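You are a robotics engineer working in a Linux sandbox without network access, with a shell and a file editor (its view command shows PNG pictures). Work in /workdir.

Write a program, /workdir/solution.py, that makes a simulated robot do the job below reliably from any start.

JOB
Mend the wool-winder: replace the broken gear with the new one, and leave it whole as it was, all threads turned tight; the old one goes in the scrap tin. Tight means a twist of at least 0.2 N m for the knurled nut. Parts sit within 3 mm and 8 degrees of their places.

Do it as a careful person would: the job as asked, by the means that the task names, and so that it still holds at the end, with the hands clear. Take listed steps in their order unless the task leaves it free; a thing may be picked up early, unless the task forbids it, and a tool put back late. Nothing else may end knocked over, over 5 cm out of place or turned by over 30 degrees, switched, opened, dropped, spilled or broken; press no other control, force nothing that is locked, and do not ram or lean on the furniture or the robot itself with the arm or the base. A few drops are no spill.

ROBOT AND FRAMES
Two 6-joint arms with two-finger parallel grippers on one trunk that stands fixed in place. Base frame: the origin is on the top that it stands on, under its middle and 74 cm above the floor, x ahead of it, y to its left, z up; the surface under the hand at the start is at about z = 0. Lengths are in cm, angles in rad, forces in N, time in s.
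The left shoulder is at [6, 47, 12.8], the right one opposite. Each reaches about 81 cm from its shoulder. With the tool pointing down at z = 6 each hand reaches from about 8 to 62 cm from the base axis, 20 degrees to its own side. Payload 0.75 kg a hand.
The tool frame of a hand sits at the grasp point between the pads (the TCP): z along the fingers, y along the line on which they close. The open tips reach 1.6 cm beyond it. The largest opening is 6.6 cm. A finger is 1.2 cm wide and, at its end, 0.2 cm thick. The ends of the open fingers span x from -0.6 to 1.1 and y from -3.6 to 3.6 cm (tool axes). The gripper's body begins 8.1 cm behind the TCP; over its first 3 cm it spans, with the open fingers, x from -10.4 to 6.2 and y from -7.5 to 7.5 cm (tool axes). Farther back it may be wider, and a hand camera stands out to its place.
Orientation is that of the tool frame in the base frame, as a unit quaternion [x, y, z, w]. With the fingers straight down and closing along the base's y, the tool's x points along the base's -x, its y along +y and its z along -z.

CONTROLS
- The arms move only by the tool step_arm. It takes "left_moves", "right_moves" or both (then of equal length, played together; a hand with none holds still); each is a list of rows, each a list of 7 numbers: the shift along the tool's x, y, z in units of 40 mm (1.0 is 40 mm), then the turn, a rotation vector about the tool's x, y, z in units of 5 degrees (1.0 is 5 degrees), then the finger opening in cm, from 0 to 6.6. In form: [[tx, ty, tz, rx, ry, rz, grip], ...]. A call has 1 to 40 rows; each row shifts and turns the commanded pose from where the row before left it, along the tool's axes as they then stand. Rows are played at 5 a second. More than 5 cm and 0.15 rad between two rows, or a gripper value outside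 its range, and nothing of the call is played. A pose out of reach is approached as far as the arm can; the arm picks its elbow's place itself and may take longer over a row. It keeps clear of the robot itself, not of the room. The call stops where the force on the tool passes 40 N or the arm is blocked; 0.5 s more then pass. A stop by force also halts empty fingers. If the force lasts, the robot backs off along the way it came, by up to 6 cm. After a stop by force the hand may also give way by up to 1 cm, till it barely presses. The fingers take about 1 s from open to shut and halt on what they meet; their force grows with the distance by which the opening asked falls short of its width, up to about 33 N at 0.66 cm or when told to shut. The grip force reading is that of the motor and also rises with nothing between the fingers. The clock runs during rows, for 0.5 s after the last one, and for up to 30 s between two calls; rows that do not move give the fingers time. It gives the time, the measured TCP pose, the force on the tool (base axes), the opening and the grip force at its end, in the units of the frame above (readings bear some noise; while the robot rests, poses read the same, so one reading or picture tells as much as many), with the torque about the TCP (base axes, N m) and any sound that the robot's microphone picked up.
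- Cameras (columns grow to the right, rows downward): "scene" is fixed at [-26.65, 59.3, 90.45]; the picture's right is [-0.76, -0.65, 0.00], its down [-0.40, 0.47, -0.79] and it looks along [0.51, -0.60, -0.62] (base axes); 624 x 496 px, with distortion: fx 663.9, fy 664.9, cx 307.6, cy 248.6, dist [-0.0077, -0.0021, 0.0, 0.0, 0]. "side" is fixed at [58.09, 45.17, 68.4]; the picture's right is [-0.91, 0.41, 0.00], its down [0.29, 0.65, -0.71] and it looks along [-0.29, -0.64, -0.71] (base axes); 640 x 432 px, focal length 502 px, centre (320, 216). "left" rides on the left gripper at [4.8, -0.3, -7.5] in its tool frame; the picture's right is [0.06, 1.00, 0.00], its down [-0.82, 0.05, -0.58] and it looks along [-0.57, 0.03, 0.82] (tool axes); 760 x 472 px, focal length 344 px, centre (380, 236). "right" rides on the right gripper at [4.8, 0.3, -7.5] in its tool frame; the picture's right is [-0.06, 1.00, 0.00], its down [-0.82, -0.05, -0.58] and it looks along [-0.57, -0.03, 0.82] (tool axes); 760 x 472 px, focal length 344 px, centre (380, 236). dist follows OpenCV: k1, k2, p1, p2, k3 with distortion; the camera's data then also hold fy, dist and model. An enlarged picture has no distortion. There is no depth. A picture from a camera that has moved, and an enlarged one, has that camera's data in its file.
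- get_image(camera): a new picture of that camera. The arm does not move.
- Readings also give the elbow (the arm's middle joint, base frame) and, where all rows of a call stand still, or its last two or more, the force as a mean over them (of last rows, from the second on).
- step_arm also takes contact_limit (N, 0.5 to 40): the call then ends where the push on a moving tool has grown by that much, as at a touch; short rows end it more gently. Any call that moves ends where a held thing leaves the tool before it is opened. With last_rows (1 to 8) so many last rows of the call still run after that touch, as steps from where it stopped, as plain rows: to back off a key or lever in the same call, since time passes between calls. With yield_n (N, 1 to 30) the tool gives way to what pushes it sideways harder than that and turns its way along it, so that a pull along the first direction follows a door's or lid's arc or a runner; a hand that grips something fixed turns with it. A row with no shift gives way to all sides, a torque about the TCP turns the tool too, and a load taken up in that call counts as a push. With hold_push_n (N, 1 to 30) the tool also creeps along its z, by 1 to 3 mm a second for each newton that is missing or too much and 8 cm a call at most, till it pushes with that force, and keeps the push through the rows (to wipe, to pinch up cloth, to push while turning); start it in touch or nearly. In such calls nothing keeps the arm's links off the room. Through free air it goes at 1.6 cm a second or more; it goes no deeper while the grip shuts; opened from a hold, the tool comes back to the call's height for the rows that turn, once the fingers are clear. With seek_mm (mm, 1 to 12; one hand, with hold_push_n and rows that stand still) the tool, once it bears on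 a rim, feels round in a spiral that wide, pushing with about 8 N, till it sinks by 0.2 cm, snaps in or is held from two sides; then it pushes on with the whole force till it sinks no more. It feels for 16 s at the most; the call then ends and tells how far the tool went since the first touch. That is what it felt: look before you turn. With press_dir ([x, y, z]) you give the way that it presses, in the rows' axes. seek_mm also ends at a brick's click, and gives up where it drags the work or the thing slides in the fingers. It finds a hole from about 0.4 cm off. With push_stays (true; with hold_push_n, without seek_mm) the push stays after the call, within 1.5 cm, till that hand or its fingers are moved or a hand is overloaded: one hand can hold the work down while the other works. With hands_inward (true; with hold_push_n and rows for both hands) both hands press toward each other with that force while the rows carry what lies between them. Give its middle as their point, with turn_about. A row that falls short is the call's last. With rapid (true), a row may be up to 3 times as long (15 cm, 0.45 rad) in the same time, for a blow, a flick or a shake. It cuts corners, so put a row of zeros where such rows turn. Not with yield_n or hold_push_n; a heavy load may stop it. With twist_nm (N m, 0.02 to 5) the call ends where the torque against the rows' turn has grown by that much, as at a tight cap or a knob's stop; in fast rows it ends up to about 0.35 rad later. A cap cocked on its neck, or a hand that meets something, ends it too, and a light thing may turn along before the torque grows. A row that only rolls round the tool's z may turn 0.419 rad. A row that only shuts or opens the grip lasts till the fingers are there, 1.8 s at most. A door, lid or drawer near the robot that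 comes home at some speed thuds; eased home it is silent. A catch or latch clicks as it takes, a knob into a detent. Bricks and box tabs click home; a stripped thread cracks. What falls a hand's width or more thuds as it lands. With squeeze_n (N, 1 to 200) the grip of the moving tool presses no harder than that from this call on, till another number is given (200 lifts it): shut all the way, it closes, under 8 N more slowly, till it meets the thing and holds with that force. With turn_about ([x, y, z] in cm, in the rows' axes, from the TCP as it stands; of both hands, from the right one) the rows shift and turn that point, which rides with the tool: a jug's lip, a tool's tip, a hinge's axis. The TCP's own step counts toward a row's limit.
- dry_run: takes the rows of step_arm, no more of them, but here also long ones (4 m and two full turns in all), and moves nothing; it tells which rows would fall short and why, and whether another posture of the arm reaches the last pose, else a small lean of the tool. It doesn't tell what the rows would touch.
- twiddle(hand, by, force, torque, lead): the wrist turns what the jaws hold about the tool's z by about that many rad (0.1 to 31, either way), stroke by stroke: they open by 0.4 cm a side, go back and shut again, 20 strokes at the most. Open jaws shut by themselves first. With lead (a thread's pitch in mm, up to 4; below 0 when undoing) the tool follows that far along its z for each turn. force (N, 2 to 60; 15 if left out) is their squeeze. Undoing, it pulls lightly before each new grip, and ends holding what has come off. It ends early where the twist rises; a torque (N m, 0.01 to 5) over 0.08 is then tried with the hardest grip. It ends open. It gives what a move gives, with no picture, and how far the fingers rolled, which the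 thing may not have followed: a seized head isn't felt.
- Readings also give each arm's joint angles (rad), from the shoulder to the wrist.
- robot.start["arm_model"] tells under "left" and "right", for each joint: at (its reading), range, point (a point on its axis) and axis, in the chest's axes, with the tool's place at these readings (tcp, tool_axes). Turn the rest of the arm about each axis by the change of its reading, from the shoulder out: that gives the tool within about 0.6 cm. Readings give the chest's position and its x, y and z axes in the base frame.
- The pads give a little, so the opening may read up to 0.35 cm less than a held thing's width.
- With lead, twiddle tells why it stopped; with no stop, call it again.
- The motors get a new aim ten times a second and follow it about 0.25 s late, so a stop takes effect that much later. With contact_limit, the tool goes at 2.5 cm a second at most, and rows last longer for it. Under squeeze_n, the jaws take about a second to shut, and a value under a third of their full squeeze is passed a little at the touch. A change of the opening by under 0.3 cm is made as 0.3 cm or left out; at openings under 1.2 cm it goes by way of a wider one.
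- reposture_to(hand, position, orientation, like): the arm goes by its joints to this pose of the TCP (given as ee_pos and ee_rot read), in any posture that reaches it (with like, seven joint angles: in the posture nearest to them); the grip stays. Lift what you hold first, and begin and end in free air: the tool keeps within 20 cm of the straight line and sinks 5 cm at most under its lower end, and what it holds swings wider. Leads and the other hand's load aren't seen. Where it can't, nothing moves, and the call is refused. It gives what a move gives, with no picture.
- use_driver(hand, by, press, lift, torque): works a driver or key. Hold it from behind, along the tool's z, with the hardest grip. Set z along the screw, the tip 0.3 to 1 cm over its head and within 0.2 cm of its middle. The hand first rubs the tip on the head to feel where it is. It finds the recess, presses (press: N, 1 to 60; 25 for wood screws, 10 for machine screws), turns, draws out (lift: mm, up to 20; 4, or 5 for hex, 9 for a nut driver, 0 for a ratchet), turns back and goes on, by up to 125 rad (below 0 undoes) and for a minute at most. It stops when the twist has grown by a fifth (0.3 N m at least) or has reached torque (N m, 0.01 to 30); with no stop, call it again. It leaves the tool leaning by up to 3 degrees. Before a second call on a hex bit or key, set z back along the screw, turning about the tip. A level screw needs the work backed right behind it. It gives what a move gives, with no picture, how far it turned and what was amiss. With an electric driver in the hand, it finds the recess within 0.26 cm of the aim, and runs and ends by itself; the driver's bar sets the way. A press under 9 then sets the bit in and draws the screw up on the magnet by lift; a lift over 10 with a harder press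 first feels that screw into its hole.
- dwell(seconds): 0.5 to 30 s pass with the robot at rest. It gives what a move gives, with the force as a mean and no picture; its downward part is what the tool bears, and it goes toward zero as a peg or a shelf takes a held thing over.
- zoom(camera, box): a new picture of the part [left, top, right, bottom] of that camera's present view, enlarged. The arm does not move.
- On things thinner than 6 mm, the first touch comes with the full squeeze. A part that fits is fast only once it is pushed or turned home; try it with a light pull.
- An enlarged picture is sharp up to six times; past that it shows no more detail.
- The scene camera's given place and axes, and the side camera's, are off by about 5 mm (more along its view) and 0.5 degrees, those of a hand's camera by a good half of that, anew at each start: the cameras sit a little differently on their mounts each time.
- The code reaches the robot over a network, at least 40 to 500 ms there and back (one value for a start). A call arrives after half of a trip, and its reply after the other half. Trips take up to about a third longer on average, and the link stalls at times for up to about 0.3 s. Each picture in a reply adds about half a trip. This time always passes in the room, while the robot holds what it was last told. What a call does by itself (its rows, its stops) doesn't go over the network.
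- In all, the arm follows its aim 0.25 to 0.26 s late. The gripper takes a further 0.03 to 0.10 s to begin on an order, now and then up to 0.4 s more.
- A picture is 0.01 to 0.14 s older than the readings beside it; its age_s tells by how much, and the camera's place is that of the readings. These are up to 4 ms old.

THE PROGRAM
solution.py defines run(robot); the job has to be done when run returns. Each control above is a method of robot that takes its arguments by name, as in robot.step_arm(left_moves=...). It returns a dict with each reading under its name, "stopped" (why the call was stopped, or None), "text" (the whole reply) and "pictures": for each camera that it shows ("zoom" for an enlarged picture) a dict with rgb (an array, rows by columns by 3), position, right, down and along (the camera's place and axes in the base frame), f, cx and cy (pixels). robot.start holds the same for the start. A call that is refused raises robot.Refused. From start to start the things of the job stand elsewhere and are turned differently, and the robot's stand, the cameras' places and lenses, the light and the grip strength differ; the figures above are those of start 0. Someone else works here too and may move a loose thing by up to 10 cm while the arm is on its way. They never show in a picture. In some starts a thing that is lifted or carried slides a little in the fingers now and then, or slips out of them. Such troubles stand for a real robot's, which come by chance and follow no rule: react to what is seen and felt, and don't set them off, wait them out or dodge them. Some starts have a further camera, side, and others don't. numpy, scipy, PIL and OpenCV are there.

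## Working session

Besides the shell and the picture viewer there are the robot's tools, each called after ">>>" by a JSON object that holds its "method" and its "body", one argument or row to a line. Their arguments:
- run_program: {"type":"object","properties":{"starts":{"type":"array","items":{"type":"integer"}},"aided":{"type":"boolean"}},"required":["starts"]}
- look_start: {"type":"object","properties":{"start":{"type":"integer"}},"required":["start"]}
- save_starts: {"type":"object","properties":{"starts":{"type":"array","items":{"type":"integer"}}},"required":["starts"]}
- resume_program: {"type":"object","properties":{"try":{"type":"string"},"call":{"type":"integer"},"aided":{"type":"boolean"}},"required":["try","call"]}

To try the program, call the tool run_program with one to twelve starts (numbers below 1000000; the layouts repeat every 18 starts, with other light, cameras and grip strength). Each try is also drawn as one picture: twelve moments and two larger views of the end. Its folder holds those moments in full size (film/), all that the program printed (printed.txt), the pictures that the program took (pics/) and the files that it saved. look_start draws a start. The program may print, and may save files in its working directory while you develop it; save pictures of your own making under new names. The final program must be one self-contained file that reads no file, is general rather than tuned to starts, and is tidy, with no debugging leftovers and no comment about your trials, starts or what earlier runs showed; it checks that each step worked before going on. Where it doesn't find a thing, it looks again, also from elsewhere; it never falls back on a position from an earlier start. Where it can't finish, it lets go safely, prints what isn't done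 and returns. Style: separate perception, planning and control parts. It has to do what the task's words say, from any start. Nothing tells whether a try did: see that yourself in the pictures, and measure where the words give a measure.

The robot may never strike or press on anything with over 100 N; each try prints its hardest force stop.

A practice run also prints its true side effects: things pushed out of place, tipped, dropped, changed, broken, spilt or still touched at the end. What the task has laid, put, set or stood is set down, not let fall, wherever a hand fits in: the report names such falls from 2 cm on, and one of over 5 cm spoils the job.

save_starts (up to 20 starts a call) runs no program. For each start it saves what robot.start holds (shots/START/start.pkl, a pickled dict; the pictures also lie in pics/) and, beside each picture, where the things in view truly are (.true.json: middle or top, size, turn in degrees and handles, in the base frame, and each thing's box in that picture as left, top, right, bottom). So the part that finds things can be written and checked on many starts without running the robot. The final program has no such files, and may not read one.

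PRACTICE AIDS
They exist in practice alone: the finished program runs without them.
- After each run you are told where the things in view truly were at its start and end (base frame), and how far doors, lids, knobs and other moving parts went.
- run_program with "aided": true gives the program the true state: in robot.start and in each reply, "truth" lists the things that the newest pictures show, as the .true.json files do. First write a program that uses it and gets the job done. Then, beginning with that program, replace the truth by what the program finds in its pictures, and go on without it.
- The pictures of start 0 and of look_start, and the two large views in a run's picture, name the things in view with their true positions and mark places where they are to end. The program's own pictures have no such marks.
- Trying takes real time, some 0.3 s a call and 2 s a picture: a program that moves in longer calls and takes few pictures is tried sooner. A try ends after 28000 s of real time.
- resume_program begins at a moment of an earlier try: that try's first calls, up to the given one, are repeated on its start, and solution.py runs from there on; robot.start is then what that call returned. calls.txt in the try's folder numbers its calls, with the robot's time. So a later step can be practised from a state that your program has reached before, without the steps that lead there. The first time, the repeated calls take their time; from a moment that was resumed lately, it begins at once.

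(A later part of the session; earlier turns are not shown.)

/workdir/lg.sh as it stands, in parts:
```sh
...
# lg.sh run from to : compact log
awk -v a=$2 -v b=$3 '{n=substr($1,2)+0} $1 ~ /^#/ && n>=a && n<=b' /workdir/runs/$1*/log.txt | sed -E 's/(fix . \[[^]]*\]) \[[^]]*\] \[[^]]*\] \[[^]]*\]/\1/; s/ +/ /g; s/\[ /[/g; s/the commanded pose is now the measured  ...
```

>>> {"method": "run_program", "body": {
  "starts": [1,2,4,6,7,8,9,11,14,15,16,17],
  "aided": true
}}

```text
start 1: the program ran to its end; ended at 1344 s after 1056 calls; force stops 0; side effects: none; picture: runs/027_start1/film.png
truly, at the start (base frame, cm): winder base middle [29.1, -19.7, 3.5], turned -89.0 degrees; large gear middle [29.0, -12.6, 5.3], turned -89.0 degrees; small gear middle [29.1, -22.9, 5.3], turned -89.0 degrees; new gear middle [35.0, -40.2, 1.5], turned 16.0 degrees; bridge plate middle [29.1, -19.8, 4.6], turned -89.0 degrees; yarn guide middle [29.2, -32.0, 7.3], turned -89.0 degrees; winding cone middle [29.1, -22.9, 11.2], turned -89.0 degrees; knurled nut middle [28.9, -7.7, 5.6], turned -89.0 degrees; knurled nut middle [29.2, -27.8, 5.6], turned -89.0 degrees; push-on crank middle [29.0, -10.6, 8.5], turned -89.0 degrees; push-on turntable middle [29.1, -22.9, 8.7], turned -89.0 degrees; broken gear middle [29.2, -18.6, 3.3], turned -78.0 degrees; scrap tin top [42.9, 6.5, 1.3], turned -86.0 degrees; small t-shirt middle [31.1, 33.9, 3.2], its own corners (two of the hem, then the upper outer ends) [[23.2, 33.5, 0.1], [30.4, 34.3, 0.1], [36.0, 24.1, 0.1], [25.6, 41.6, 0.1]], the middle of its top edge [39.5, 31.7, 0.5], 20% lying open; folded t-shirt middle [59.9, 40.5, 3.7], turned -89.0 degrees; folded t-shirt middle [59.8, 39.6, 1.6], turned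 -91.0 degrees
truly, at the end (base frame, cm): winder base middle [28.6, -19.8, 3.5], turned -88.0 degrees; large gear middle [28.4, -12.7, 5.3], turned -87.0 degrees; small gear middle [28.8, -23.0, 5.3], turned -88.0 degrees; new gear middle [28.6, -18.8, 3.3], turned 103.0 degrees; bridge plate middle [28.6, -19.9, 4.6], turned -88.0 degrees; yarn guide middle [29.1, -32.1, 7.3], turned -90.0 degrees; winding cone middle [28.8, -23.0, 11.2], turned -106.0 degrees; knurled nut middle [28.2, -7.9, 5.6], turned -62.0 degrees; knurled nut middle [28.9, -27.9, 5.6], turned -38.0 degrees; push-on crank middle [28.3, -10.7, 8.5], turned -87.0 degrees; push-on turntable middle [28.8, -23.0, 8.7], turned 91.0 degrees; broken gear middle [41.8, 5.2, 1.9], turned -131.0 degrees; scrap tin top [42.4, 6.3, 1.3], turned -87.0 degrees; small t-shirt middle [31.1, 33.9, 3.2], its own corners (two of the hem, then the upper outer ends) [[23.2, 33.5, 0.1], [30.4, 34.3, 0.1], [36.0, 24.1, 0.1], [25.6, 41.6, 0.1]], the middle of its top edge [39.5, 31.7, 0.5], 20% lying open; folded t-shirt middle [59.9, 40.5, 3.7], turned -89.0 degrees; folded t-shirt middle [59.8, 39.6, 1.6], turned -91.0 degrees
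Trouble: the crank does not come off.
Trouble: stopped in row 1 (right hand): the held thing left the tool; the commanded pose is now the measured one.
Trouble: stopped in row 8 (right hand): the held thing left the tool; the commanded pose is now the measured one.
finished
calls 1056 recoveries 3

start 2: the program ran to its end; ended at 1341 s after 1124 calls; force stops 0; side effects: none; picture: runs/027_start2/film.png
truly, at the start (base frame, cm): winder base middle [30.3, 1.9, 3.5], turned -99.0 degrees; large gear middle [31.4, 8.9, 5.3], turned -99.0 degrees; small gear middle [29.8, -1.2, 5.3], turned -99.0 degrees; new gear middle [40.0, -30.9, 1.5], turned -116.0 degrees; bridge plate middle [30.3, 1.8, 4.6], turned -99.0 degrees; yarn guide middle [28.3, -10.3, 7.3], turned -99.0 degrees; winding cone middle [29.8, -1.2, 11.2], turned -99.0 degrees; knurled nut middle [32.2, 13.7, 5.6], turned -99.0 degrees; knurled nut middle [29.0, -6.1, 5.6], turned -99.0 degrees; push-on crank middle [31.7, 10.9, 8.5], turned -99.0 degrees; push-on turntable middle [29.8, -1.2, 8.7], turned -99.0 degrees; broken gear middle [30.5, 2.9, 3.3], turned -88.0 degrees; scrap tin top [47.3, 12.5, 1.3], turned -90.0 degrees; winder board middle [46.8, -10.0, 1.7], turned -90.0 degrees; scrap tin middle [47.3, 12.5, 2.3], turned -90.0 degrees; winder leaflet middle [62.7, -10.0, 14.2], turned -90.0 degrees
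truly, at the end (base frame, cm): winder base middle [29.7, 1.6, 3.5], turned -101.0 degrees; large gear middle [30.9, 8.6, 5.3], turned -102.0 degrees; small gear middle [29.1, -1.5, 5.3], turned -100.0 degrees; new gear middle [29.8, 2.7, 3.3], turned -66.0 degrees; bridge plate middle [29.5, 1.5, 4.6], turned -101.0 degrees; yarn guide middle [27.3, -10.5, 7.3], turned -97.0 degrees; winding cone middle [29.1, -1.5, 11.2], turned -99.0 degrees; knurled nut middle [31.9, 13.4, 5.6], turned -28.0 degrees; knurled nut middle [28.1, -6.3, 5.6], turned -134.0 degrees; push-on crank middle [31.3, 10.6, 8.5], turned -101.0 degrees; push-on turntable middle [29.1, -1.5, 8.7], turned 83.0 degrees; broken gear middle [47.5, 12.2, 1.9], turned -23.0 degrees; scrap tin top [47.3, 12.5, 1.3], turned -90.0 degrees; small t-shirt middle [31.1, 43.9, 3.2], its own corners (two of the hem, then the upper outer ends) [[23.2, 43.5, 0.1], [30.4, 44.3, 0.1], [36.0, 34.1, 0.1], [25.6, 51.6, 0.1]], the middle of its top edge [39.5, 41.7, 0.5], 20% lying open; salon towel middle [29.1, -62.4, 3.1], its own corners [[23.9, -51.5, 0.3], [31.6, -63.4, 0.3], [25.6, -72.9, 0.3], [33.1, -54.4, 1.2]], 18% lying open; folded t-shirt middle [59.9, 50.5, 3.7], turned -89.0 degrees
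finished
calls 1124 recoveries 0

start 4: the program ran to its end; ended at 1241 s after 994 calls; force stops 0; side effects: none; picture: runs/027_start4/film.png
truly, at the start (base frame, cm): winder base middle [29.0, -11.8, 3.5], turned -99.0 degrees; large gear middle [30.1, -4.8, 5.3], turned -99.0 degrees; small gear middle [28.5, -15.0, 5.3], turned -99.0 degrees; new gear middle [28.7, -30.8, 1.5], turned -91.0 degrees; bridge plate middle [29.0, -11.9, 4.6], turned -99.0 degrees; yarn guide middle [27.2, -24.0, 7.3], turned -99.0 degrees; winding cone middle [28.5, -15.0, 11.2], turned -99.0 degrees; knurled nut middle [30.8, 0.0, 5.6], turned -99.0 degrees; knurled nut middle [27.8, -19.8, 5.6], turned -99.0 degrees; push-on crank middle [30.4, -2.8, 8.5], turned -99.0 degrees; push-on turntable middle [28.5, -15.0, 8.7], turned -99.0 degrees; broken gear middle [29.3, -10.8, 3.3], turned -87.0 degrees; scrap tin top [47.0, 13.9, 1.3], turned -91.0 degrees; scrap tin middle [47.0, 13.9, 2.3], turned -91.0 degrees; winder board middle [46.1, -8.6, 1.7], turned -91.0 degrees; winder leaflet middle [62.0, -8.9, 14.2], turned -91.0 degrees
truly, at the end (base frame, cm): winder base middle [28.8, -11.9, 3.5], turned -98.0 degrees; large gear middle [29.8, -4.9, 5.3], turned -98.0 degrees; small gear middle [28.4, -15.0, 5.3], turned -98.0 degrees; new gear middle [29.0, -10.8, 3.3], turned -65.0 degrees; bridge plate middle [28.8, -12.0, 4.6], turned -98.0 degrees; yarn guide middle [27.1, -24.1, 7.3], turned -97.0 degrees; winding cone middle [28.4, -15.1, 11.2], turned -99.0 degrees; knurled nut middle [30.6, 0.0, 5.6], turned -79.0 degrees; knurled nut middle [27.7, -19.9, 5.6], turned -69.0 degrees; push-on crank middle [30.1, -2.9, 8.5], turned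 -98.0 degrees; push-on turntable middle [28.4, -15.0, 8.7], turned 111.0 degrees; broken gear middle [47.0, 13.9, 1.9], turned -68.0 degrees; scrap tin top [47.0, 13.9, 1.3], turned -91.0 degrees; small t-shirt middle [31.1, 43.9, 3.2], its own corners (two of the hem, then the upper outer ends) [[23.2, 43.5, 0.1], [30.4, 44.3, 0.1], [36.0, 34.1, 0.1], [25.6, 51.6, 0.1]], the middle of its top edge [39.5, 41.7, 0.5], 20% lying open; salon towel middle [29.1, -62.4, 3.1], its own corners [[23.9, -51.5, 0.3], [31.6, -63.4, 0.3], [25.6, -72.9, 0.3], [33.1, -54.4, 1.2]], 18% lying open; folded t-shirt middle [59.9, 50.5, 3.7], turned -89.0 degrees
finished
calls 994 recoveries 0

start 6: the program ran to its end; ended at 1261 s after 957 calls; force stops 0; side effects: none; picture: runs/027_start6/film.png
truly, at the start (base frame, cm): winder base middle [29.8, -4.1, 3.5], turned -96.0 degrees; large gear middle [30.6, 3.0, 5.3], turned -96.0 degrees; small gear middle [29.4, -7.2, 5.3], turned -96.0 degrees; new gear middle [31.5, -29.9, 1.5], turned -39.0 degrees; bridge plate middle [29.8, -4.2, 4.6], turned -96.0 degrees; yarn guide middle [28.4, -16.3, 7.3], turned -96.0 degrees; winding cone middle [29.4, -7.2, 11.2], turned -96.0 degrees; knurled nut middle [31.1, 7.9, 5.6], turned -96.0 degrees; knurled nut middle [28.9, -12.1, 5.6], turned -96.0 degrees; push-on crank middle [30.8, 5.0, 8.5], turned -96.0 degrees; push-on turntable middle [29.4, -7.2, 8.7], turned -96.0 degrees; broken gear middle [30.0, -3.0, 3.3], turned -85.0 degrees; scrap tin top [47.5, 5.6, 1.3], turned -91.0 degrees; scrap tin middle [47.5, 5.6, 2.3], turned -91.0 degrees; winder board middle [46.5, -16.9, 1.7], turned -91.0 degrees; winder leaflet middle [62.4, -17.2, 14.2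], turned -91.0 degrees
truly, at the end (base frame, cm): winder base middle [29.6, -4.1, 3.5], turned -97.0 degrees; large gear middle [30.4, 2.9, 5.3], turned -99.0 degrees; small gear middle [29.3, -7.2, 5.3], turned -97.0 degrees; new gear middle [29.8, -3.0, 3.3], turned -61.0 degrees; bridge plate middle [29.6, -4.3, 4.6], turned -97.0 degrees; yarn guide middle [28.2, -16.3, 7.3], turned -95.0 degrees; winding cone middle [29.2, -7.3, 11.2], turned -82.0 degrees; knurled nut middle [31.0, 7.8, 5.6], turned -27.0 degrees; knurled nut middle [28.7, -12.1, 5.6], turned -59.0 degrees; push-on crank middle [30.7, 4.9, 8.5], turned -97.0 degrees; push-on turntable middle [29.3, -7.2, 8.7], turned 85.0 degrees; broken gear middle [46.9, 5.9, 1.9], turned -24.0 degrees; scrap tin top [47.5, 5.6, 1.3], turned -91.0 degrees; small t-shirt middle [31.1, 33.9, 3.2], its own corners (two of the hem, then the upper outer ends) [[23.2, 33.5, 0.1], [30.4, 34.3, 0.1], [36.0, 24.1, 0.1], [25.6, 41.6, 0.1]], the middle of its top edge [39.5, 31.7, 0.5], 20% lying open; folded t-shirt middle [59.9, 40.5, 3.7], turned -89.0 degrees; folded t-shirt middle [59.8, 39.6, 1.6], turned -91.0 degrees
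Trouble: a thing has been moved.
finished
calls 957 recoveries 1

start 7: the program ran to its end; ended at 727 s after 573 calls; force stops 0; side effects: none; picture: runs/027_start7/film.png
truly, at the start (base frame, cm): winder base middle [30.5, -12.4, 3.5], turned -94.0 degrees; large gear middle [31.0, -5.3, 5.3], turned -94.0 degrees; small gear middle [30.2, -15.5, 5.3], turned -94.0 degrees; new gear middle [42.4, -16.2, 1.5], turned -3.0 degrees; bridge plate middle [30.5, -12.5, 4.6], turned -94.0 degrees; yarn guide middle [29.5, -24.6, 7.3], turned -94.0 degrees; winding cone middle [30.2, -15.5, 11.2], turned -94.0 degrees; knurled nut middle [31.4, -0.4, 5.6], turned -94.0 degrees; knurled nut middle [29.8, -20.4, 5.6], turned -94.0 degrees; push-on crank middle [31.2, -3.3, 8.5], turned -94.0 degrees; push-on turntable middle [30.2, -15.5, 8.7], turned -94.0 degrees; broken gear middle [30.6, -11.3, 3.3], turned -83.0 degrees; scrap tin top [47.1, 10.1, 1.3], turned -91.0 degrees; scrap tin middle [47.1, 10.1, 2.3], turned -91.0 degrees; winder board middle [46.4, -12.4, 1.7], turned -91.0 degrees; winder leaflet middle [62.3, -12.6, 14.2], turned -91.0 degrees
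truly, at the end (base frame, cm): winder base middle [30.5, -12.0, 3.5], turned -94.0 degrees; large gear middle [31.0, -4.9, 5.3], turned -94.0 degrees; small gear middle [30.3, -15.2, 5.3], turned -94.0 degrees; new gear middle [30.6, -11.0, 3.3], turned 7.0 degrees; bridge plate middle [47.7, -40.0, 1.3], turned -180.0 degrees; yarn guide middle [47.2, -32.4, 5.6], turned -165.0 degrees; winding cone middle [41.6, -26.1, 4.4], turned -135.0 degrees; knurled nut middle [26.4, 17.5, 1.6], turned 21.0 degrees; knurled nut middle [38.4, -32.1, 1.6], turned -62.0 degrees; push-on crank middle [35.0, 15.0, 2.7], turned -76.0 degrees; push-on turntable middle [26.6, -42.2, 2.9], turned 0.0 degrees; broken gear middle [46.9, 10.0, 1.9], turned -68.0 degrees; scrap tin top [46.8, 9.9, 1.3], turned -90.0 degrees; small t-shirt middle [31.1, 38.9, 3.2], its own corners (two of the hem, then the upper outer ends) [[23.2, 38.5, 0.1], [30.4, 39.3, 0.1], [36.0, 29.1, 0.1], [25.6, 46.6, 0.1]], the middle of its top edge [39.5, 36.7, 0.5], 20% lying open; folded t-shirt middle [59.9, 45.5, 3.7], turned -89.0 degrees; folded t-shirt middle [59.8, 44.6, 1.6], turned -91.0 degrees
Trouble: no arm can take the bridge.
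Trouble: no arm can take the bridge.
Trouble: no arm can take the bridge.
Trouble: no arm can take the bridge.
Trouble: no arm can take the bridge.
Trouble: no arm can take the bridge.
Trouble: a pose is out of reach.
ended at [('bridge', 'seat')] Trouble('too many attempts have failed')
calls 573 recoveries 6

start 8: the program ran to its end; ended at 717 s after 415 calls; force stops 0; side effects: none; picture: runs/027_start8/film.png
truly, at the start (base frame, cm): winder base middle [29.7, 0.6, 3.5], turned -94.0 degrees; large gear middle [30.3, 7.7, 5.3], turned -94.0 degrees; small gear middle [29.5, -2.5, 5.3], turned -94.0 degrees; new gear middle [30.2, -23.1, 1.5], turned -163.0 degrees; bridge plate middle [29.7, 0.5, 4.6], turned -94.0 degrees; yarn guide middle [28.8, -11.6, 7.3], turned -94.0 degrees; winding cone middle [29.5, -2.5, 11.2], turned -94.0 degrees; knurled nut middle [30.6, 12.6, 5.6], turned -94.0 degrees; knurled nut middle [29.1, -7.4, 5.6], turned -94.0 degrees; push-on crank middle [30.4, 9.7, 8.5], turned -94.0 degrees; push-on turntable middle [29.5, -2.5, 8.7], turned -94.0 degrees; broken gear middle [29.9, 1.7, 3.3], turned -83.0 degrees; scrap tin top [47.1, 7.8, 1.3], turned -90.0 degrees; winder board middle [46.7, -14.7, 1.7], turned -90.0 degrees; scrap tin middle [47.1, 7.8, 2.3], turned -90.0 degrees; small t-shirt middle [31.1, 38.9, 3.2], its own corners (two of the hem, then the upper outer ends) [[23.2, 38.5, 0.1], [30.4, 39.3, 0.1], [36.0, 29.1, 0.1], [25.6, 46.6, 0.1]], the middle of its top edge [39.5, 36.7, 0.5], 20% lying open
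truly, at the end (base frame, cm): winder base middle [29.8, 0.7, 3.5], turned -94.0 degrees; large gear middle [30.3, 7.8, 5.3], turned -94.0 degrees; small gear middle [29.5, -2.5, 5.3], turned -95.0 degrees; new gear middle [30.2, -23.1, 1.5], turned -163.0 degrees; bridge plate middle [29.8, 0.6, 4.6], turned -94.0 degrees; yarn guide middle [47.9, -34.7, 5.6], turned -165.0 degrees; winding cone middle [38.2, -27.8, 4.4], turned -134.0 degrees; knurled nut middle [30.7, 12.6, 5.6], turned -94.0 degrees; knurled nut middle [29.2, -7.4, 5.6], turned -94.0 degrees; push-on crank middle [38.8, 8.1, 2.0], turned -104.0 degrees; push-on turntable middle [37.6, -18.3, 2.9], turned 45.0 degrees; broken gear middle [29.9, 1.7, 3.3], turned -83.0 degrees; scrap tin top [47.1, 7.8, 1.3], turned -90.0 degrees; small t-shirt middle [31.1, 38.9, 3.2], its own corners (two of the hem, then the upper outer ends) [[23.2, 38.5, 0.1], [30.4, 39.3, 0.1], [36.0, 29.1, 0.1], [25.6, 46.6, 0.1]], the middle of its top edge [39.5, 36.7, 0.5], 20% lying open; salon towel middle [29.1, -67.4, 3.1], its own corners [[23.9, -56.5, 0.3], [31.6, -68.4, 0.3], [25.6, -77.9, 0.3], [33.1, -59.4, 1.2]], 18% lying open; folded t-shirt middle [59.9, 45.5, 3.7], turned -89.0 degrees
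Trouble: stopped in row 8 (left hand): the held thing left the tool; the commanded pose is now the measured one.
Trouble: a thing is nowhere to be seen.
Trouble: a thing is nowhere to be seen.
Trouble: a thing is nowhere to be seen.
Trouble: a thing is nowhere to be seen.
Trouble: a thing is nowhere to be seen.
Trouble: a thing is nowhere to be seen.
ended at [('crank', 'board')] Trouble('too many attempts have failed')
calls 415 recoveries 6

start 9: the program ran to its end; ended at 1397 s after 1001 calls; force stops 0; side effects: none; picture: runs/027_start9/film.png
truly, at the start (base frame, cm): winder base middle [29.4, -2.3, 3.5], turned -79.0 degrees; large gear middle [28.1, 4.7, 5.3], turned -79.0 degrees; small gear middle [30.0, -5.4, 5.3], turned -79.0 degrees; new gear middle [26.5, -22.9, 1.5], turned 27.0 degrees; bridge plate middle [29.4, -2.4, 4.6], turned -79.0 degrees; yarn guide middle [31.7, -14.4, 7.3], turned -79.0 degrees; winding cone middle [30.0, -5.4, 11.2], turned -79.0 degrees; knurled nut middle [27.2, 9.5, 5.6], turned -79.0 degrees; knurled nut middle [30.9, -10.3, 5.6], turned -79.0 degrees; push-on crank middle [27.7, 6.6, 8.5], turned -79.0 degrees; push-on turntable middle [30.0, -5.4, 8.7], turned -79.0 degrees; broken gear middle [29.3, -1.2, 3.3], turned -68.0 degrees; scrap tin top [46.3, 15.2, 1.3], turned -93.0 degrees; winder board middle [44.7, -7.2, 1.7], turned -93.0 degrees; scrap tin middle [46.3, 15.2, 2.3], turned -93.0 degrees; winder leaflet middle [60.6, -8.0, 14.2], turned -93.0 degrees
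truly, at the end (base frame, cm): winder base middle [29.2, -2.1, 3.5], turned -80.0 degrees; large gear middle [28.0, 4.9, 5.3], turned -90.0 degrees; small gear middle [29.7, -5.3, 5.3], turned -98.0 degrees; new gear middle [29.0, -1.0, 3.3], turned 80.0 degrees; bridge plate middle [29.2, -2.2, 4.6], turned -80.0 degrees; yarn guide middle [31.2, -14.2, 7.3], turned -91.0 degrees; winding cone middle [29.7, -5.3, 11.2], turned -106.0 degrees; knurled nut middle [27.1, 9.7, 5.6], turned -32.0 degrees; knurled nut middle [30.6, -10.1, 5.6], turned -19.0 degrees; push-on crank middle [27.6, 6.8, 8.5], turned -80.0 degrees; push-on turntable middle [29.7, -5.3, 8.7], turned 102.0 degrees; broken gear middle [46.4, 15.1, 1.9], turned -25.0 degrees; scrap tin top [46.3, 15.2, 1.3], turned -93.0 degrees; small t-shirt middle [31.1, 43.9, 3.2], its own corners (two of the hem, then the upper outer ends) [[23.2, 43.5, 0.1], [30.4, 44.3, 0.1], [36.0, 34.1, 0.1], [25.6, 51.6, 0.1]], the middle of its top edge [39.5, 41.7, 0.5], 20% lying open; salon towel middle [29.1, -62.4, 3.1], its own corners [[23.9, -51.5, 0.3], [31.6, -63.4, 0.3], [25.6, -72.9, 0.3], [33.1, -54.4, 1.2]], 18% lying open; scrap tin middle [46.3, 15.2, 2.3], turned -93.0 degrees
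Trouble: stopped in row 7 (right hand): the held thing left the tool; the commanded pose is now the measured one.
finished
calls 1001 recoveries 1

start 11: the program ran to its end; ended at 1145 s after 988 calls; force stops 0; side effects: none; picture: runs/027_start11/film.png
truly, at the start (base frame, cm): winder base middle [26.2, -6.7, 3.5], turned -88.0 degrees; large gear middle [26.0, 0.4, 5.3], turned -88.0 degrees; small gear middle [26.3, -9.8, 5.3], turned -88.0 degrees; new gear middle [37.4, -11.0, 1.5], turned -167.0 degrees; bridge plate middle [26.2, -6.8, 4.6], turned -88.0 degrees; yarn guide middle [26.5, -18.9, 7.3], turned -88.0 degrees; winding cone middle [26.3, -9.8, 11.2], turned -88.0 degrees; knurled nut middle [25.8, 5.3, 5.6], turned -88.0 degrees; knurled nut middle [26.4, -14.8, 5.6], turned -88.0 degrees; push-on crank middle [25.9, 2.4, 8.5], turned -88.0 degrees; push-on turntable middle [26.3, -9.8, 8.7], turned -88.0 degrees; broken gear middle [26.2, -5.6, 3.3], turned -77.0 degrees; scrap tin top [45.3, 17.7, 1.3], turned -90.0 degrees; scrap tin middle [45.3, 17.7, 2.3], turned -90.0 degrees; winder board middle [44.9, -4.8, 1.7], turned -90.0 degrees; winder leaflet middle [60.8, -4.7, 14.2], turned -90.0 degrees
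truly, at the end (base frame, cm): winder base middle [26.0, -6.6, 3.5], turned -89.0 degrees; large gear middle [25.9, 0.4, 5.3], turned -89.0 degrees; small gear middle [26.1, -9.8, 5.3], turned -94.0 degrees; new gear middle [26.0, -5.5, 3.3], turned -144.0 degrees; bridge plate middle [26.0, -6.7, 4.6], turned -89.0 degrees; yarn guide middle [26.2, -18.9, 7.3], turned -88.0 degrees; winding cone middle [26.1, -9.8, 11.2], turned -74.0 degrees; knurled nut middle [25.8, 5.4, 5.6], turned -76.0 degrees; knurled nut middle [26.1, -14.7, 5.6], turned -118.0 degrees; push-on crank middle [25.9, 2.4, 8.5], turned -90.0 degrees; push-on turntable middle [26.1, -9.8, 8.7], turned -90.0 degrees; broken gear middle [45.5, 17.6, 1.9], turned -22.0 degrees; scrap tin top [45.3, 17.7, 1.3], turned -90.0 degrees; small t-shirt middle [31.1, 43.9, 3.2], its own corners (two of the hem, then the upper outer ends) [[23.2, 43.5, 0.1], [30.4, 44.3, 0.1], [36.0, 34.1, 0.1], [25.6, 51.6, 0.1]], the middle of its top edge [39.5, 41.7, 0.5], 20% lying open; salon towel middle [29.1, -62.4, 3.1], its own corners [[24.0, -51.5, 0.3], [31.6, -63.4, 0.3], [25.6, -72.9, 0.3], [33.1, -54.4, 1.2]], 18% lying open; scrap tin middle [45.3, 17.7, 2.3], turned -90.0 degrees
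finished
calls 988 recoveries 0

start 14: the program ran to its end; ended at 692 s after 626 calls; force stops 0; side effects: none; picture: runs/027_start14/film.png
truly, at the start (base frame, cm): winder base middle [31.6, -3.2, 3.5], turned -93.0 degrees; large gear middle [31.9, 3.9, 5.3], turned -93.0 degrees; small gear middle [31.4, -6.4, 5.3], turned -93.0 degrees; new gear middle [24.8, -36.0, 1.5], turned 6.0 degrees; bridge plate middle [31.6, -3.3, 4.6], turned -93.0 degrees; yarn guide middle [31.0, -15.5, 7.3], turned -93.0 degrees; winding cone middle [31.4, -6.4, 11.2], turned -93.0 degrees; knurled nut middle [32.2, 8.8, 5.6], turned -93.0 degrees; knurled nut middle [31.2, -11.3, 5.6], turned -93.0 degrees; push-on crank middle [32.0, 5.9, 8.5], turned -93.0 degrees; push-on turntable middle [31.4, -6.4, 8.7], turned -93.0 degrees; broken gear middle [31.7, -2.1, 3.3], turned -81.0 degrees; scrap tin top [46.6, 7.9, 1.3], turned -91.0 degrees; scrap tin middle [46.6, 7.9, 2.3], turned -91.0 degrees; winder board middle [45.9, -14.6, 1.7], turned -91.0 degrees; winder leaflet middle [61.8, -14.7, 14.2], turned -91.0 degrees
truly, at the end (base frame, cm): winder base middle [31.4, -3.0, 3.5], turned -92.0 degrees; large gear middle [31.6, 4.1, 5.3], turned -92.0 degrees; small gear middle [31.3, -6.2, 5.3], turned -92.0 degrees; new gear middle [31.4, -1.9, 3.3], turned 54.0 degrees; bridge plate middle [31.3, -3.1, 4.6], turned -92.0 degrees; yarn guide middle [46.7, -34.5, 5.6], turned -166.0 degrees; winding cone middle [41.0, -28.6, 4.4], turned -135.0 degrees; knurled nut middle [31.8, 9.0, 6.2], turned -7.0 degrees; knurled nut middle [35.0, -12.2, 3.2], turned -57.0 degrees; push-on crank middle [34.9, 16.4, 2.7], turned -32.0 degrees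; push-on turntable middle [31.9, -42.5, 2.9], turned -1.0 degrees; broken gear middle [46.8, 7.9, 1.9], turned -23.0 degrees; scrap tin top [46.6, 7.9, 1.3], turned -91.0 degrees; salon towel middle [29.1, -67.4, 3.1], its own corners [[23.9, -56.5, 0.3], [31.6, -68.4, 0.3], [25.6, -77.9, 0.3], [33.1, -59.4, 1.2]], 18% lying open; winder board middle [45.9, -14.6, 1.7], turned -91.0 degrees; winder leaflet middle [61.8, -14.7, 14.2], turned -91.0 degrees
Trouble: stopped in row 6 (right hand): the held thing left the tool; the commanded pose is now the measured one.
Trouble: no arm can take the guide's nut.
Trouble: no arm can take the guide's nut.
Trouble: no arm can take the guide's nut.
Trouble: no arm can take the guide's nut.
Trouble: no arm can take the guide's nut.
Trouble: no arm can take the guide's nut.
Trouble: no arm can take the guide's nut.
ended at [("guide's nut", 'seat')] Trouble('too many attempts have failed')
calls 626 recoveries 7

start 15: the program ran to its end; ended at 1125 s after 1018 calls; force stops 0; side effects: none; picture: runs/027_start15/film.png
truly, at the start (base frame, cm): winder base middle [23.1, 0.0, 3.5], turned -92.0 degrees; large gear middle [23.3, 7.1, 5.3], turned -92.0 degrees; small gear middle [23.0, -3.2, 5.3], turned -92.0 degrees; new gear middle [36.5, 2.0, 1.5], turned -175.0 degrees; bridge plate middle [23.1, -0.1, 4.6], turned -92.0 degrees; yarn guide middle [22.7, -12.3, 7.3], turned -92.0 degrees; winding cone middle [23.0, -3.2, 11.2], turned -92.0 degrees; knurled nut middle [23.5, 12.0, 5.6], turned -92.0 degrees; knurled nut middle [22.8, -8.1, 5.6], turned -92.0 degrees; push-on crank middle [23.4, 9.1, 8.5], turned -92.0 degrees; push-on turntable middle [23.0, -3.2, 8.7], turned -92.0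 degrees; broken gear middle [23.2, 1.0, 3.3], turned -81.0 degrees; scrap tin top [42.2, 24.8, 1.3], turned -90.0 degrees; scrap tin middle [42.2, 24.8, 2.3], turned -90.0 degrees; winder board middle [41.8, 2.3, 1.7], turned -90.0 degrees; winder leaflet middle [57.7, 2.4, 14.2], turned -90.0 degrees
truly, at the end (base frame, cm): winder base middle [22.8, -0.1, 3.5], turned -92.0 degrees; large gear middle [23.0, 7.0, 5.3], turned -91.0 degrees; small gear middle [22.7, -3.3, 5.3], turned -91.0 degrees; new gear middle [22.8, 0.9, 3.3], turned 167.0 degrees; bridge plate middle [22.8, -0.2, 4.6], turned -92.0 degrees; yarn guide middle [22.4, -12.4, 7.3], turned -95.0 degrees; winding cone middle [22.7, -3.3, 11.2], turned -91.0 degrees; knurled nut middle [23.1, 11.9, 5.6], turned -37.0 degrees; knurled nut middle [22.5, -8.2, 5.6], turned -94.0 degrees; push-on crank middle [23.0, 9.0, 8.5], turned -92.0 degrees; push-on turntable middle [22.7, -3.3, 8.7], turned 93.0 degrees; broken gear middle [42.6, 24.9, 1.9], turned -44.0 degrees; scrap tin top [42.5, 24.9, 1.3], turned -90.0 degrees; small t-shirt middle [31.1, 53.9, 3.2], its own corners (two of the hem, then the upper outer ends) [[23.2, 53.5, 0.1], [30.4, 54.3, 0.1], [36.0, 44.1, 0.1], [25.6, 61.6, 0.1]], the middle of its top edge [39.5, 51.7, 0.5], 20% lying open; salon towel middle [29.1, -52.4, 3.1], its own corners [[24.0, -41.5, 0.3], [31.6, -53.4, 0.3], [25.6, -62.9, 0.3], [33.1, -44.4, 1.2]], 18% lying open; scrap tin middle [42.5, 24.9, 2.3], turned -90.0 degrees
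Trouble: a thing has been moved.
finished
calls 1018 recoveries 1

start 16: the program ran to its end; ended at 1243 s after 919 calls; force stops 0; side effects: none; picture: runs/027_start16/film.png
truly, at the start (base frame, cm): winder base middle [35.1, -6.7, 3.5], turned -84.0 degrees; large gear middle [34.4, 0.3, 5.3], turned -84.0 degrees; small gear middle [35.4, -9.9, 5.3], turned -84.0 degrees; new gear middle [20.1, -27.9, 1.5], turned -136.0 degrees; bridge plate middle [35.1, -6.8, 4.6], turned -84.0 degrees; yarn guide middle [36.3, -19.0, 7.3], turned -84.0 degrees; winding cone middle [35.4, -9.9, 11.2], turned -84.0 degrees; knurled nut middle [33.9, 5.2, 5.6], turned -84.0 degrees; knurled nut middle [35.9, -14.8, 5.6], turned -84.0 degrees; push-on crank middle [34.2, 2.3, 8.5], turned -84.0 degrees; push-on turntable middle [35.4, -9.9, 8.7], turned -84.0 degrees; broken gear middle [35.0, -5.6, 3.3], turned -73.0 degrees; scrap tin top [46.7, 16.6, 1.3], turned -93.0 degrees; scrap tin middle [46.7, 16.6, 2.3], turned -93.0 degrees; winder board middle [44.9, -5.8, 1.7], turned -93.0 degrees; winder leaflet middle [60.7, -6.8, 14.2], turned -93.0 degrees
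truly, at the end (base frame, cm): winder base middle [34.8, -6.7, 3.5], turned -84.0 degrees; large gear middle [34.1, 0.4, 5.3], turned -85.0 degrees; small gear middle [35.1, -9.9, 5.3], turned -83.0 degrees; new gear middle [34.7, -5.6, 3.3], turned -117.0 degrees; bridge plate middle [34.9, -6.9, 4.6], turned -84.0 degrees; yarn guide middle [36.2, -18.9, 7.3], turned -82.0 degrees; winding cone middle [35.1, -9.9, 11.2], turned -97.0 degrees; knurled nut middle [33.5, 5.2, 5.6], turned -12.0 degrees; knurled nut middle [35.6, -14.7, 5.6], turned -40.0 degrees; push-on crank middle [33.9, 2.4, 8.5], turned -84.0 degrees; push-on turntable middle [35.1, -9.9, 8.7], turned 81.0 degrees; broken gear middle [46.6, 16.6, 1.9], turned -26.0 degrees; scrap tin top [46.7, 16.6, 1.3], turned -93.0 degrees; small t-shirt middle [31.1, 43.9, 3.2], its own corners (two of the hem, then the upper outer ends) [[23.2, 43.5, 0.1], [30.4, 44.3, 0.1], [36.0, 34.1, 0.1], [25.6, 51.6, 0.1]], the middle of its top edge [39.5, 41.7, 0.5], 20% lying open; salon towel middle [29.1, -62.4, 3.1], its own corners [[23.9, -51.5, 0.3], [31.6, -63.4, 0.3], [25.6, -72.9, 0.3], [33.1, -54.4, 1.2]], 18% lying open; scrap tin middle [46.7, 16.6, 2.3], turned -93.0 degrees
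finished
calls 919 recoveries 0

start 17: the program ran to its end; ended at 1192 s after 980 calls; force stops 0; side effects: none; picture: runs/027_start17/film.png
truly, at the start (base frame, cm): winder base middle [29.6, -7.6, 3.5], turned -98.0 degrees; large gear middle [30.6, -0.6, 5.3], turned -98.0 degrees; small gear middle [29.2, -10.8, 5.3], turned -98.0 degrees; new gear middle [32.1, -28.1, 1.5], turned -145.0 degrees; bridge plate middle [29.6, -7.7, 4.6], turned -98.0 degrees; yarn guide middle [28.0, -19.8, 7.3], turned -98.0 degrees; winding cone middle [29.2, -10.8, 11.2], turned -98.0 degrees; knurled nut middle [31.3, 4.3, 5.6], turned -98.0 degrees; knurled nut middle [28.5, -15.6, 5.6], turned -98.0 degrees; push-on crank middle [30.9, 1.4, 8.5], turned -98.0 degrees; push-on turntable middle [29.2, -10.8, 8.7], turned -98.0 degrees; broken gear middle [29.9, -6.5, 3.3], turned -87.0 degrees; scrap tin top [46.5, 16.4, 1.3], turned -92.0 degrees; scrap tin middle [46.5, 16.4, 2.3], turned -92.0 degrees; winder board middle [45.4, -6.1, 1.7], turned -92.0 degrees; winder leaflet middle [61.3, -6.5, 14.2], turned -92.0 degrees
truly, at the end (base frame, cm): winder base middle [29.0, -7.4, 3.5], turned -97.0 degrees; large gear middle [29.9, -0.3, 5.3], turned -98.0 degrees; small gear middle [28.7, -10.5, 5.3], turned -101.0 degrees; new gear middle [29.2, -6.3, 3.3], turned -107.0 degrees; bridge plate middle [29.0, -7.5, 4.6], turned -97.0 degrees; yarn guide middle [27.5, -19.6, 7.3], turned -97.0 degrees; winding cone middle [28.7, -10.5, 11.2], turned -82.0 degrees; knurled nut middle [30.6, 4.5, 5.6], turned -49.0 degrees; knurled nut middle [28.0, -15.4, 5.6], turned -50.0 degrees; push-on crank middle [30.2, 1.6, 8.5], turned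 -99.0 degrees; push-on turntable middle [28.7, -10.5, 8.7], turned 96.0 degrees; broken gear middle [46.7, 16.1, 1.9], turned -25.0 degrees; scrap tin top [46.6, 16.4, 1.3], turned -92.0 degrees; small t-shirt middle [31.1, 43.9, 3.2], its own corners (two of the hem, then the upper outer ends) [[23.2, 43.5, 0.1], [30.4, 44.3, 0.1], [36.0, 34.1, 0.1], [25.6, 51.6, 0.1]], the middle of its top edge [39.5, 41.7, 0.5], 20% lying open; salon towel middle [29.1, -62.4, 3.1], its own corners [[24.0, -51.5, 0.3], [31.6, -63.4, 0.3], [25.6, -72.9, 0.3], [33.1, -54.4, 1.2]], 18% lying open; scrap tin middle [46.6, 16.4, 2.3], turned -92.0 degrees
Trouble: a thing has been moved.
finished
calls 980 recoveries 1
```

```bash
cd /workdir; for s in 1 2 4 6 7 8 9 11 14 15 16 17; do echo "== $s $(grep checkpoint runs/027_start$s/log.txt | tail -1 | cut -c1-100)"; grep -E "SLIP|TROUBLE|Error" runs/027_start$s/log.txt | sed -E 's/ +/ /g; s/the commanded pose is now the measured one//; s/array//g' | cut -c1-150; done
```

```text
== 1 #1055 == checkpoint ('cone', 'seat') time 1340.4 cpu 47 mem 178
#184 TROUBLE in pull_off the crank does not come off []
#436 TROUBLE in nudge stopped in row 1 (right hand): the held thing left the tool;  []
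#651 SLIP crank's nut part at [ 31.64 -10.14 7.28] hand [ 31.71 -10.06 9.07]
#652 SLIP truth scene [([36.3, -13.2, 1.6], ([-6.46, 7.53, 1.6 ]), 180), ([45.0, -18.1, 1.6], ([-1.39, 16.13, 1.6 ]), 0)]
#653 SLIP truth side [([36.3, -13.2, 1.6], ([-6.46, 7.53, 1.6 ]), 180), ([45.0, -18.1, 1.6], ([-1.39, 16.13, 1.6 ]), 0)]
#654 SLIP truth right [([36.3, -13.2, 1.6], ([-6.46, 7.53, 1.6 ]), 180), ([45.0, -18.1, 1.6], ([-1.39, 16.13, 1.6 ]), 0)]
#654 TROUBLE in travel stopped in row 8 (right hand): the held thing left the tool;  []
== 2 #1123 == checkpoint ('cone', 'seat') time 1336.8 cpu 63 mem 178
== 4 #993 == checkpoint ('cone', 'seat') time 1237.5 cpu 49 mem 178
== 6 #956 == checkpoint ('cone', 'seat') time 1257.0 cpu 54 mem 178
#460 TROUBLE in line_up a thing has been moved []
== 7 #571 == checkpoint recover time 725.0 cpu 36 mem 178
#573 TROUBLE in travel a pose is out of reach []
== 8 #379 == checkpoint recover time 646.0 cpu 101 mem 172
#197 SLIP crank part at [36.12 12.17 8.96] hand [36.32 12.44 10.75]
#198 SLIP truth scene [([38.8, 8.1, 2.0], ([-8.06, 8.41, 2. ]), 89)]
#199 SLIP truth side [([38.8, 8.1, 2.0], ([-8.06, 8.41, 2. ]), 89)]
#200 SLIP truth left [([38.8, 8.1, 2.0], ([-8.06, 8.41, 2. ]), 89)]
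#200 TROUBLE in travel stopped in row 8 (left hand): the held thing left the tool;  []
#235 TROUBLE in hunt a thing is nowhere to be seen []
#271 TROUBLE in hunt a thing is nowhere to be seen []
#307 TROUBLE in hunt a thing is nowhere to be seen []
#343 TROUBLE in hunt a thing is nowhere to be seen []
#379 TROUBLE in hunt a thing is nowhere to be seen []
#415 TROUBLE in hunt a thing is nowhere to be seen []
== 9 #1000 == checkpoint ('cone', 'seat') time 1392.9 cpu 53 mem 184
#941 SLIP cone part at [ 35.07 -18.22 14.24] hand [ 35.3 -17.9 19.47]
#942 SLIP truth scene [([32.7, -19.9, 4.4], ([18.14, 0.25, 4.4 ]), 0)]
#943 SLIP truth side [([32.7, -19.9, 4.4], ([18.14, 0.25, 4.4 ]), 0)]
#944 SLIP truth right [([32.7, -19.9, 4.4], ([18.14, 0.25, 4.4 ]), 0)]
#944 TROUBLE in travel stopped in row 7 (right hand): the held thing left the tool;  []
== 11 #987 == checkpoint ('cone', 'seat') time 1141.6 cpu 51 mem 178
== 14 #624 == checkpoint recover time 689.6 cpu 43 mem 179
#373 SLIP guide's nut part at [ 37.49 -14.15 8.03] hand [ 37.51 -14.09 9.82]
#374 SLIP truth scene [([24.4, 15.7, 1.6], ([-18.49, -7.54, 1.6 ]), 0), ([35.0, -12.2, 3.2], ([9.09, 3.87, 3.2 ]), 0)]
#375 SLIP truth side [([24.4, 15.7, 1.6], ([-18.49, -7.54, 1.6 ]), 0), ([35.0, -12.2, 3.2], ([9.09, 3.87, 3.2 ]), 0)]
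#376 SLIP truth right [([24.4, 15.7, 1.6], ([-18.49, -7.54, 1.6 ]), 0), ([35.0, -12.2, 3.2], ([9.09, 3.87, 3.2 ]), 0)]
#376 TROUBLE in travel stopped in row 6 (right hand): the held thing left the tool;  []
== 15 #1017 == checkpoint ('cone', 'seat') time 1121.5 cpu 57 mem 178
#903 TROUBLE in line_up a thing has been moved []
== 16 #918 == checkpoint ('cone', 'seat') time 1239.1 cpu 51 mem 180
== 17 #979 == checkpoint ('cone', 'seat') time 1188.8 cpu 58 mem 181
#547 TROUBLE in line_up a thing has been moved []
```

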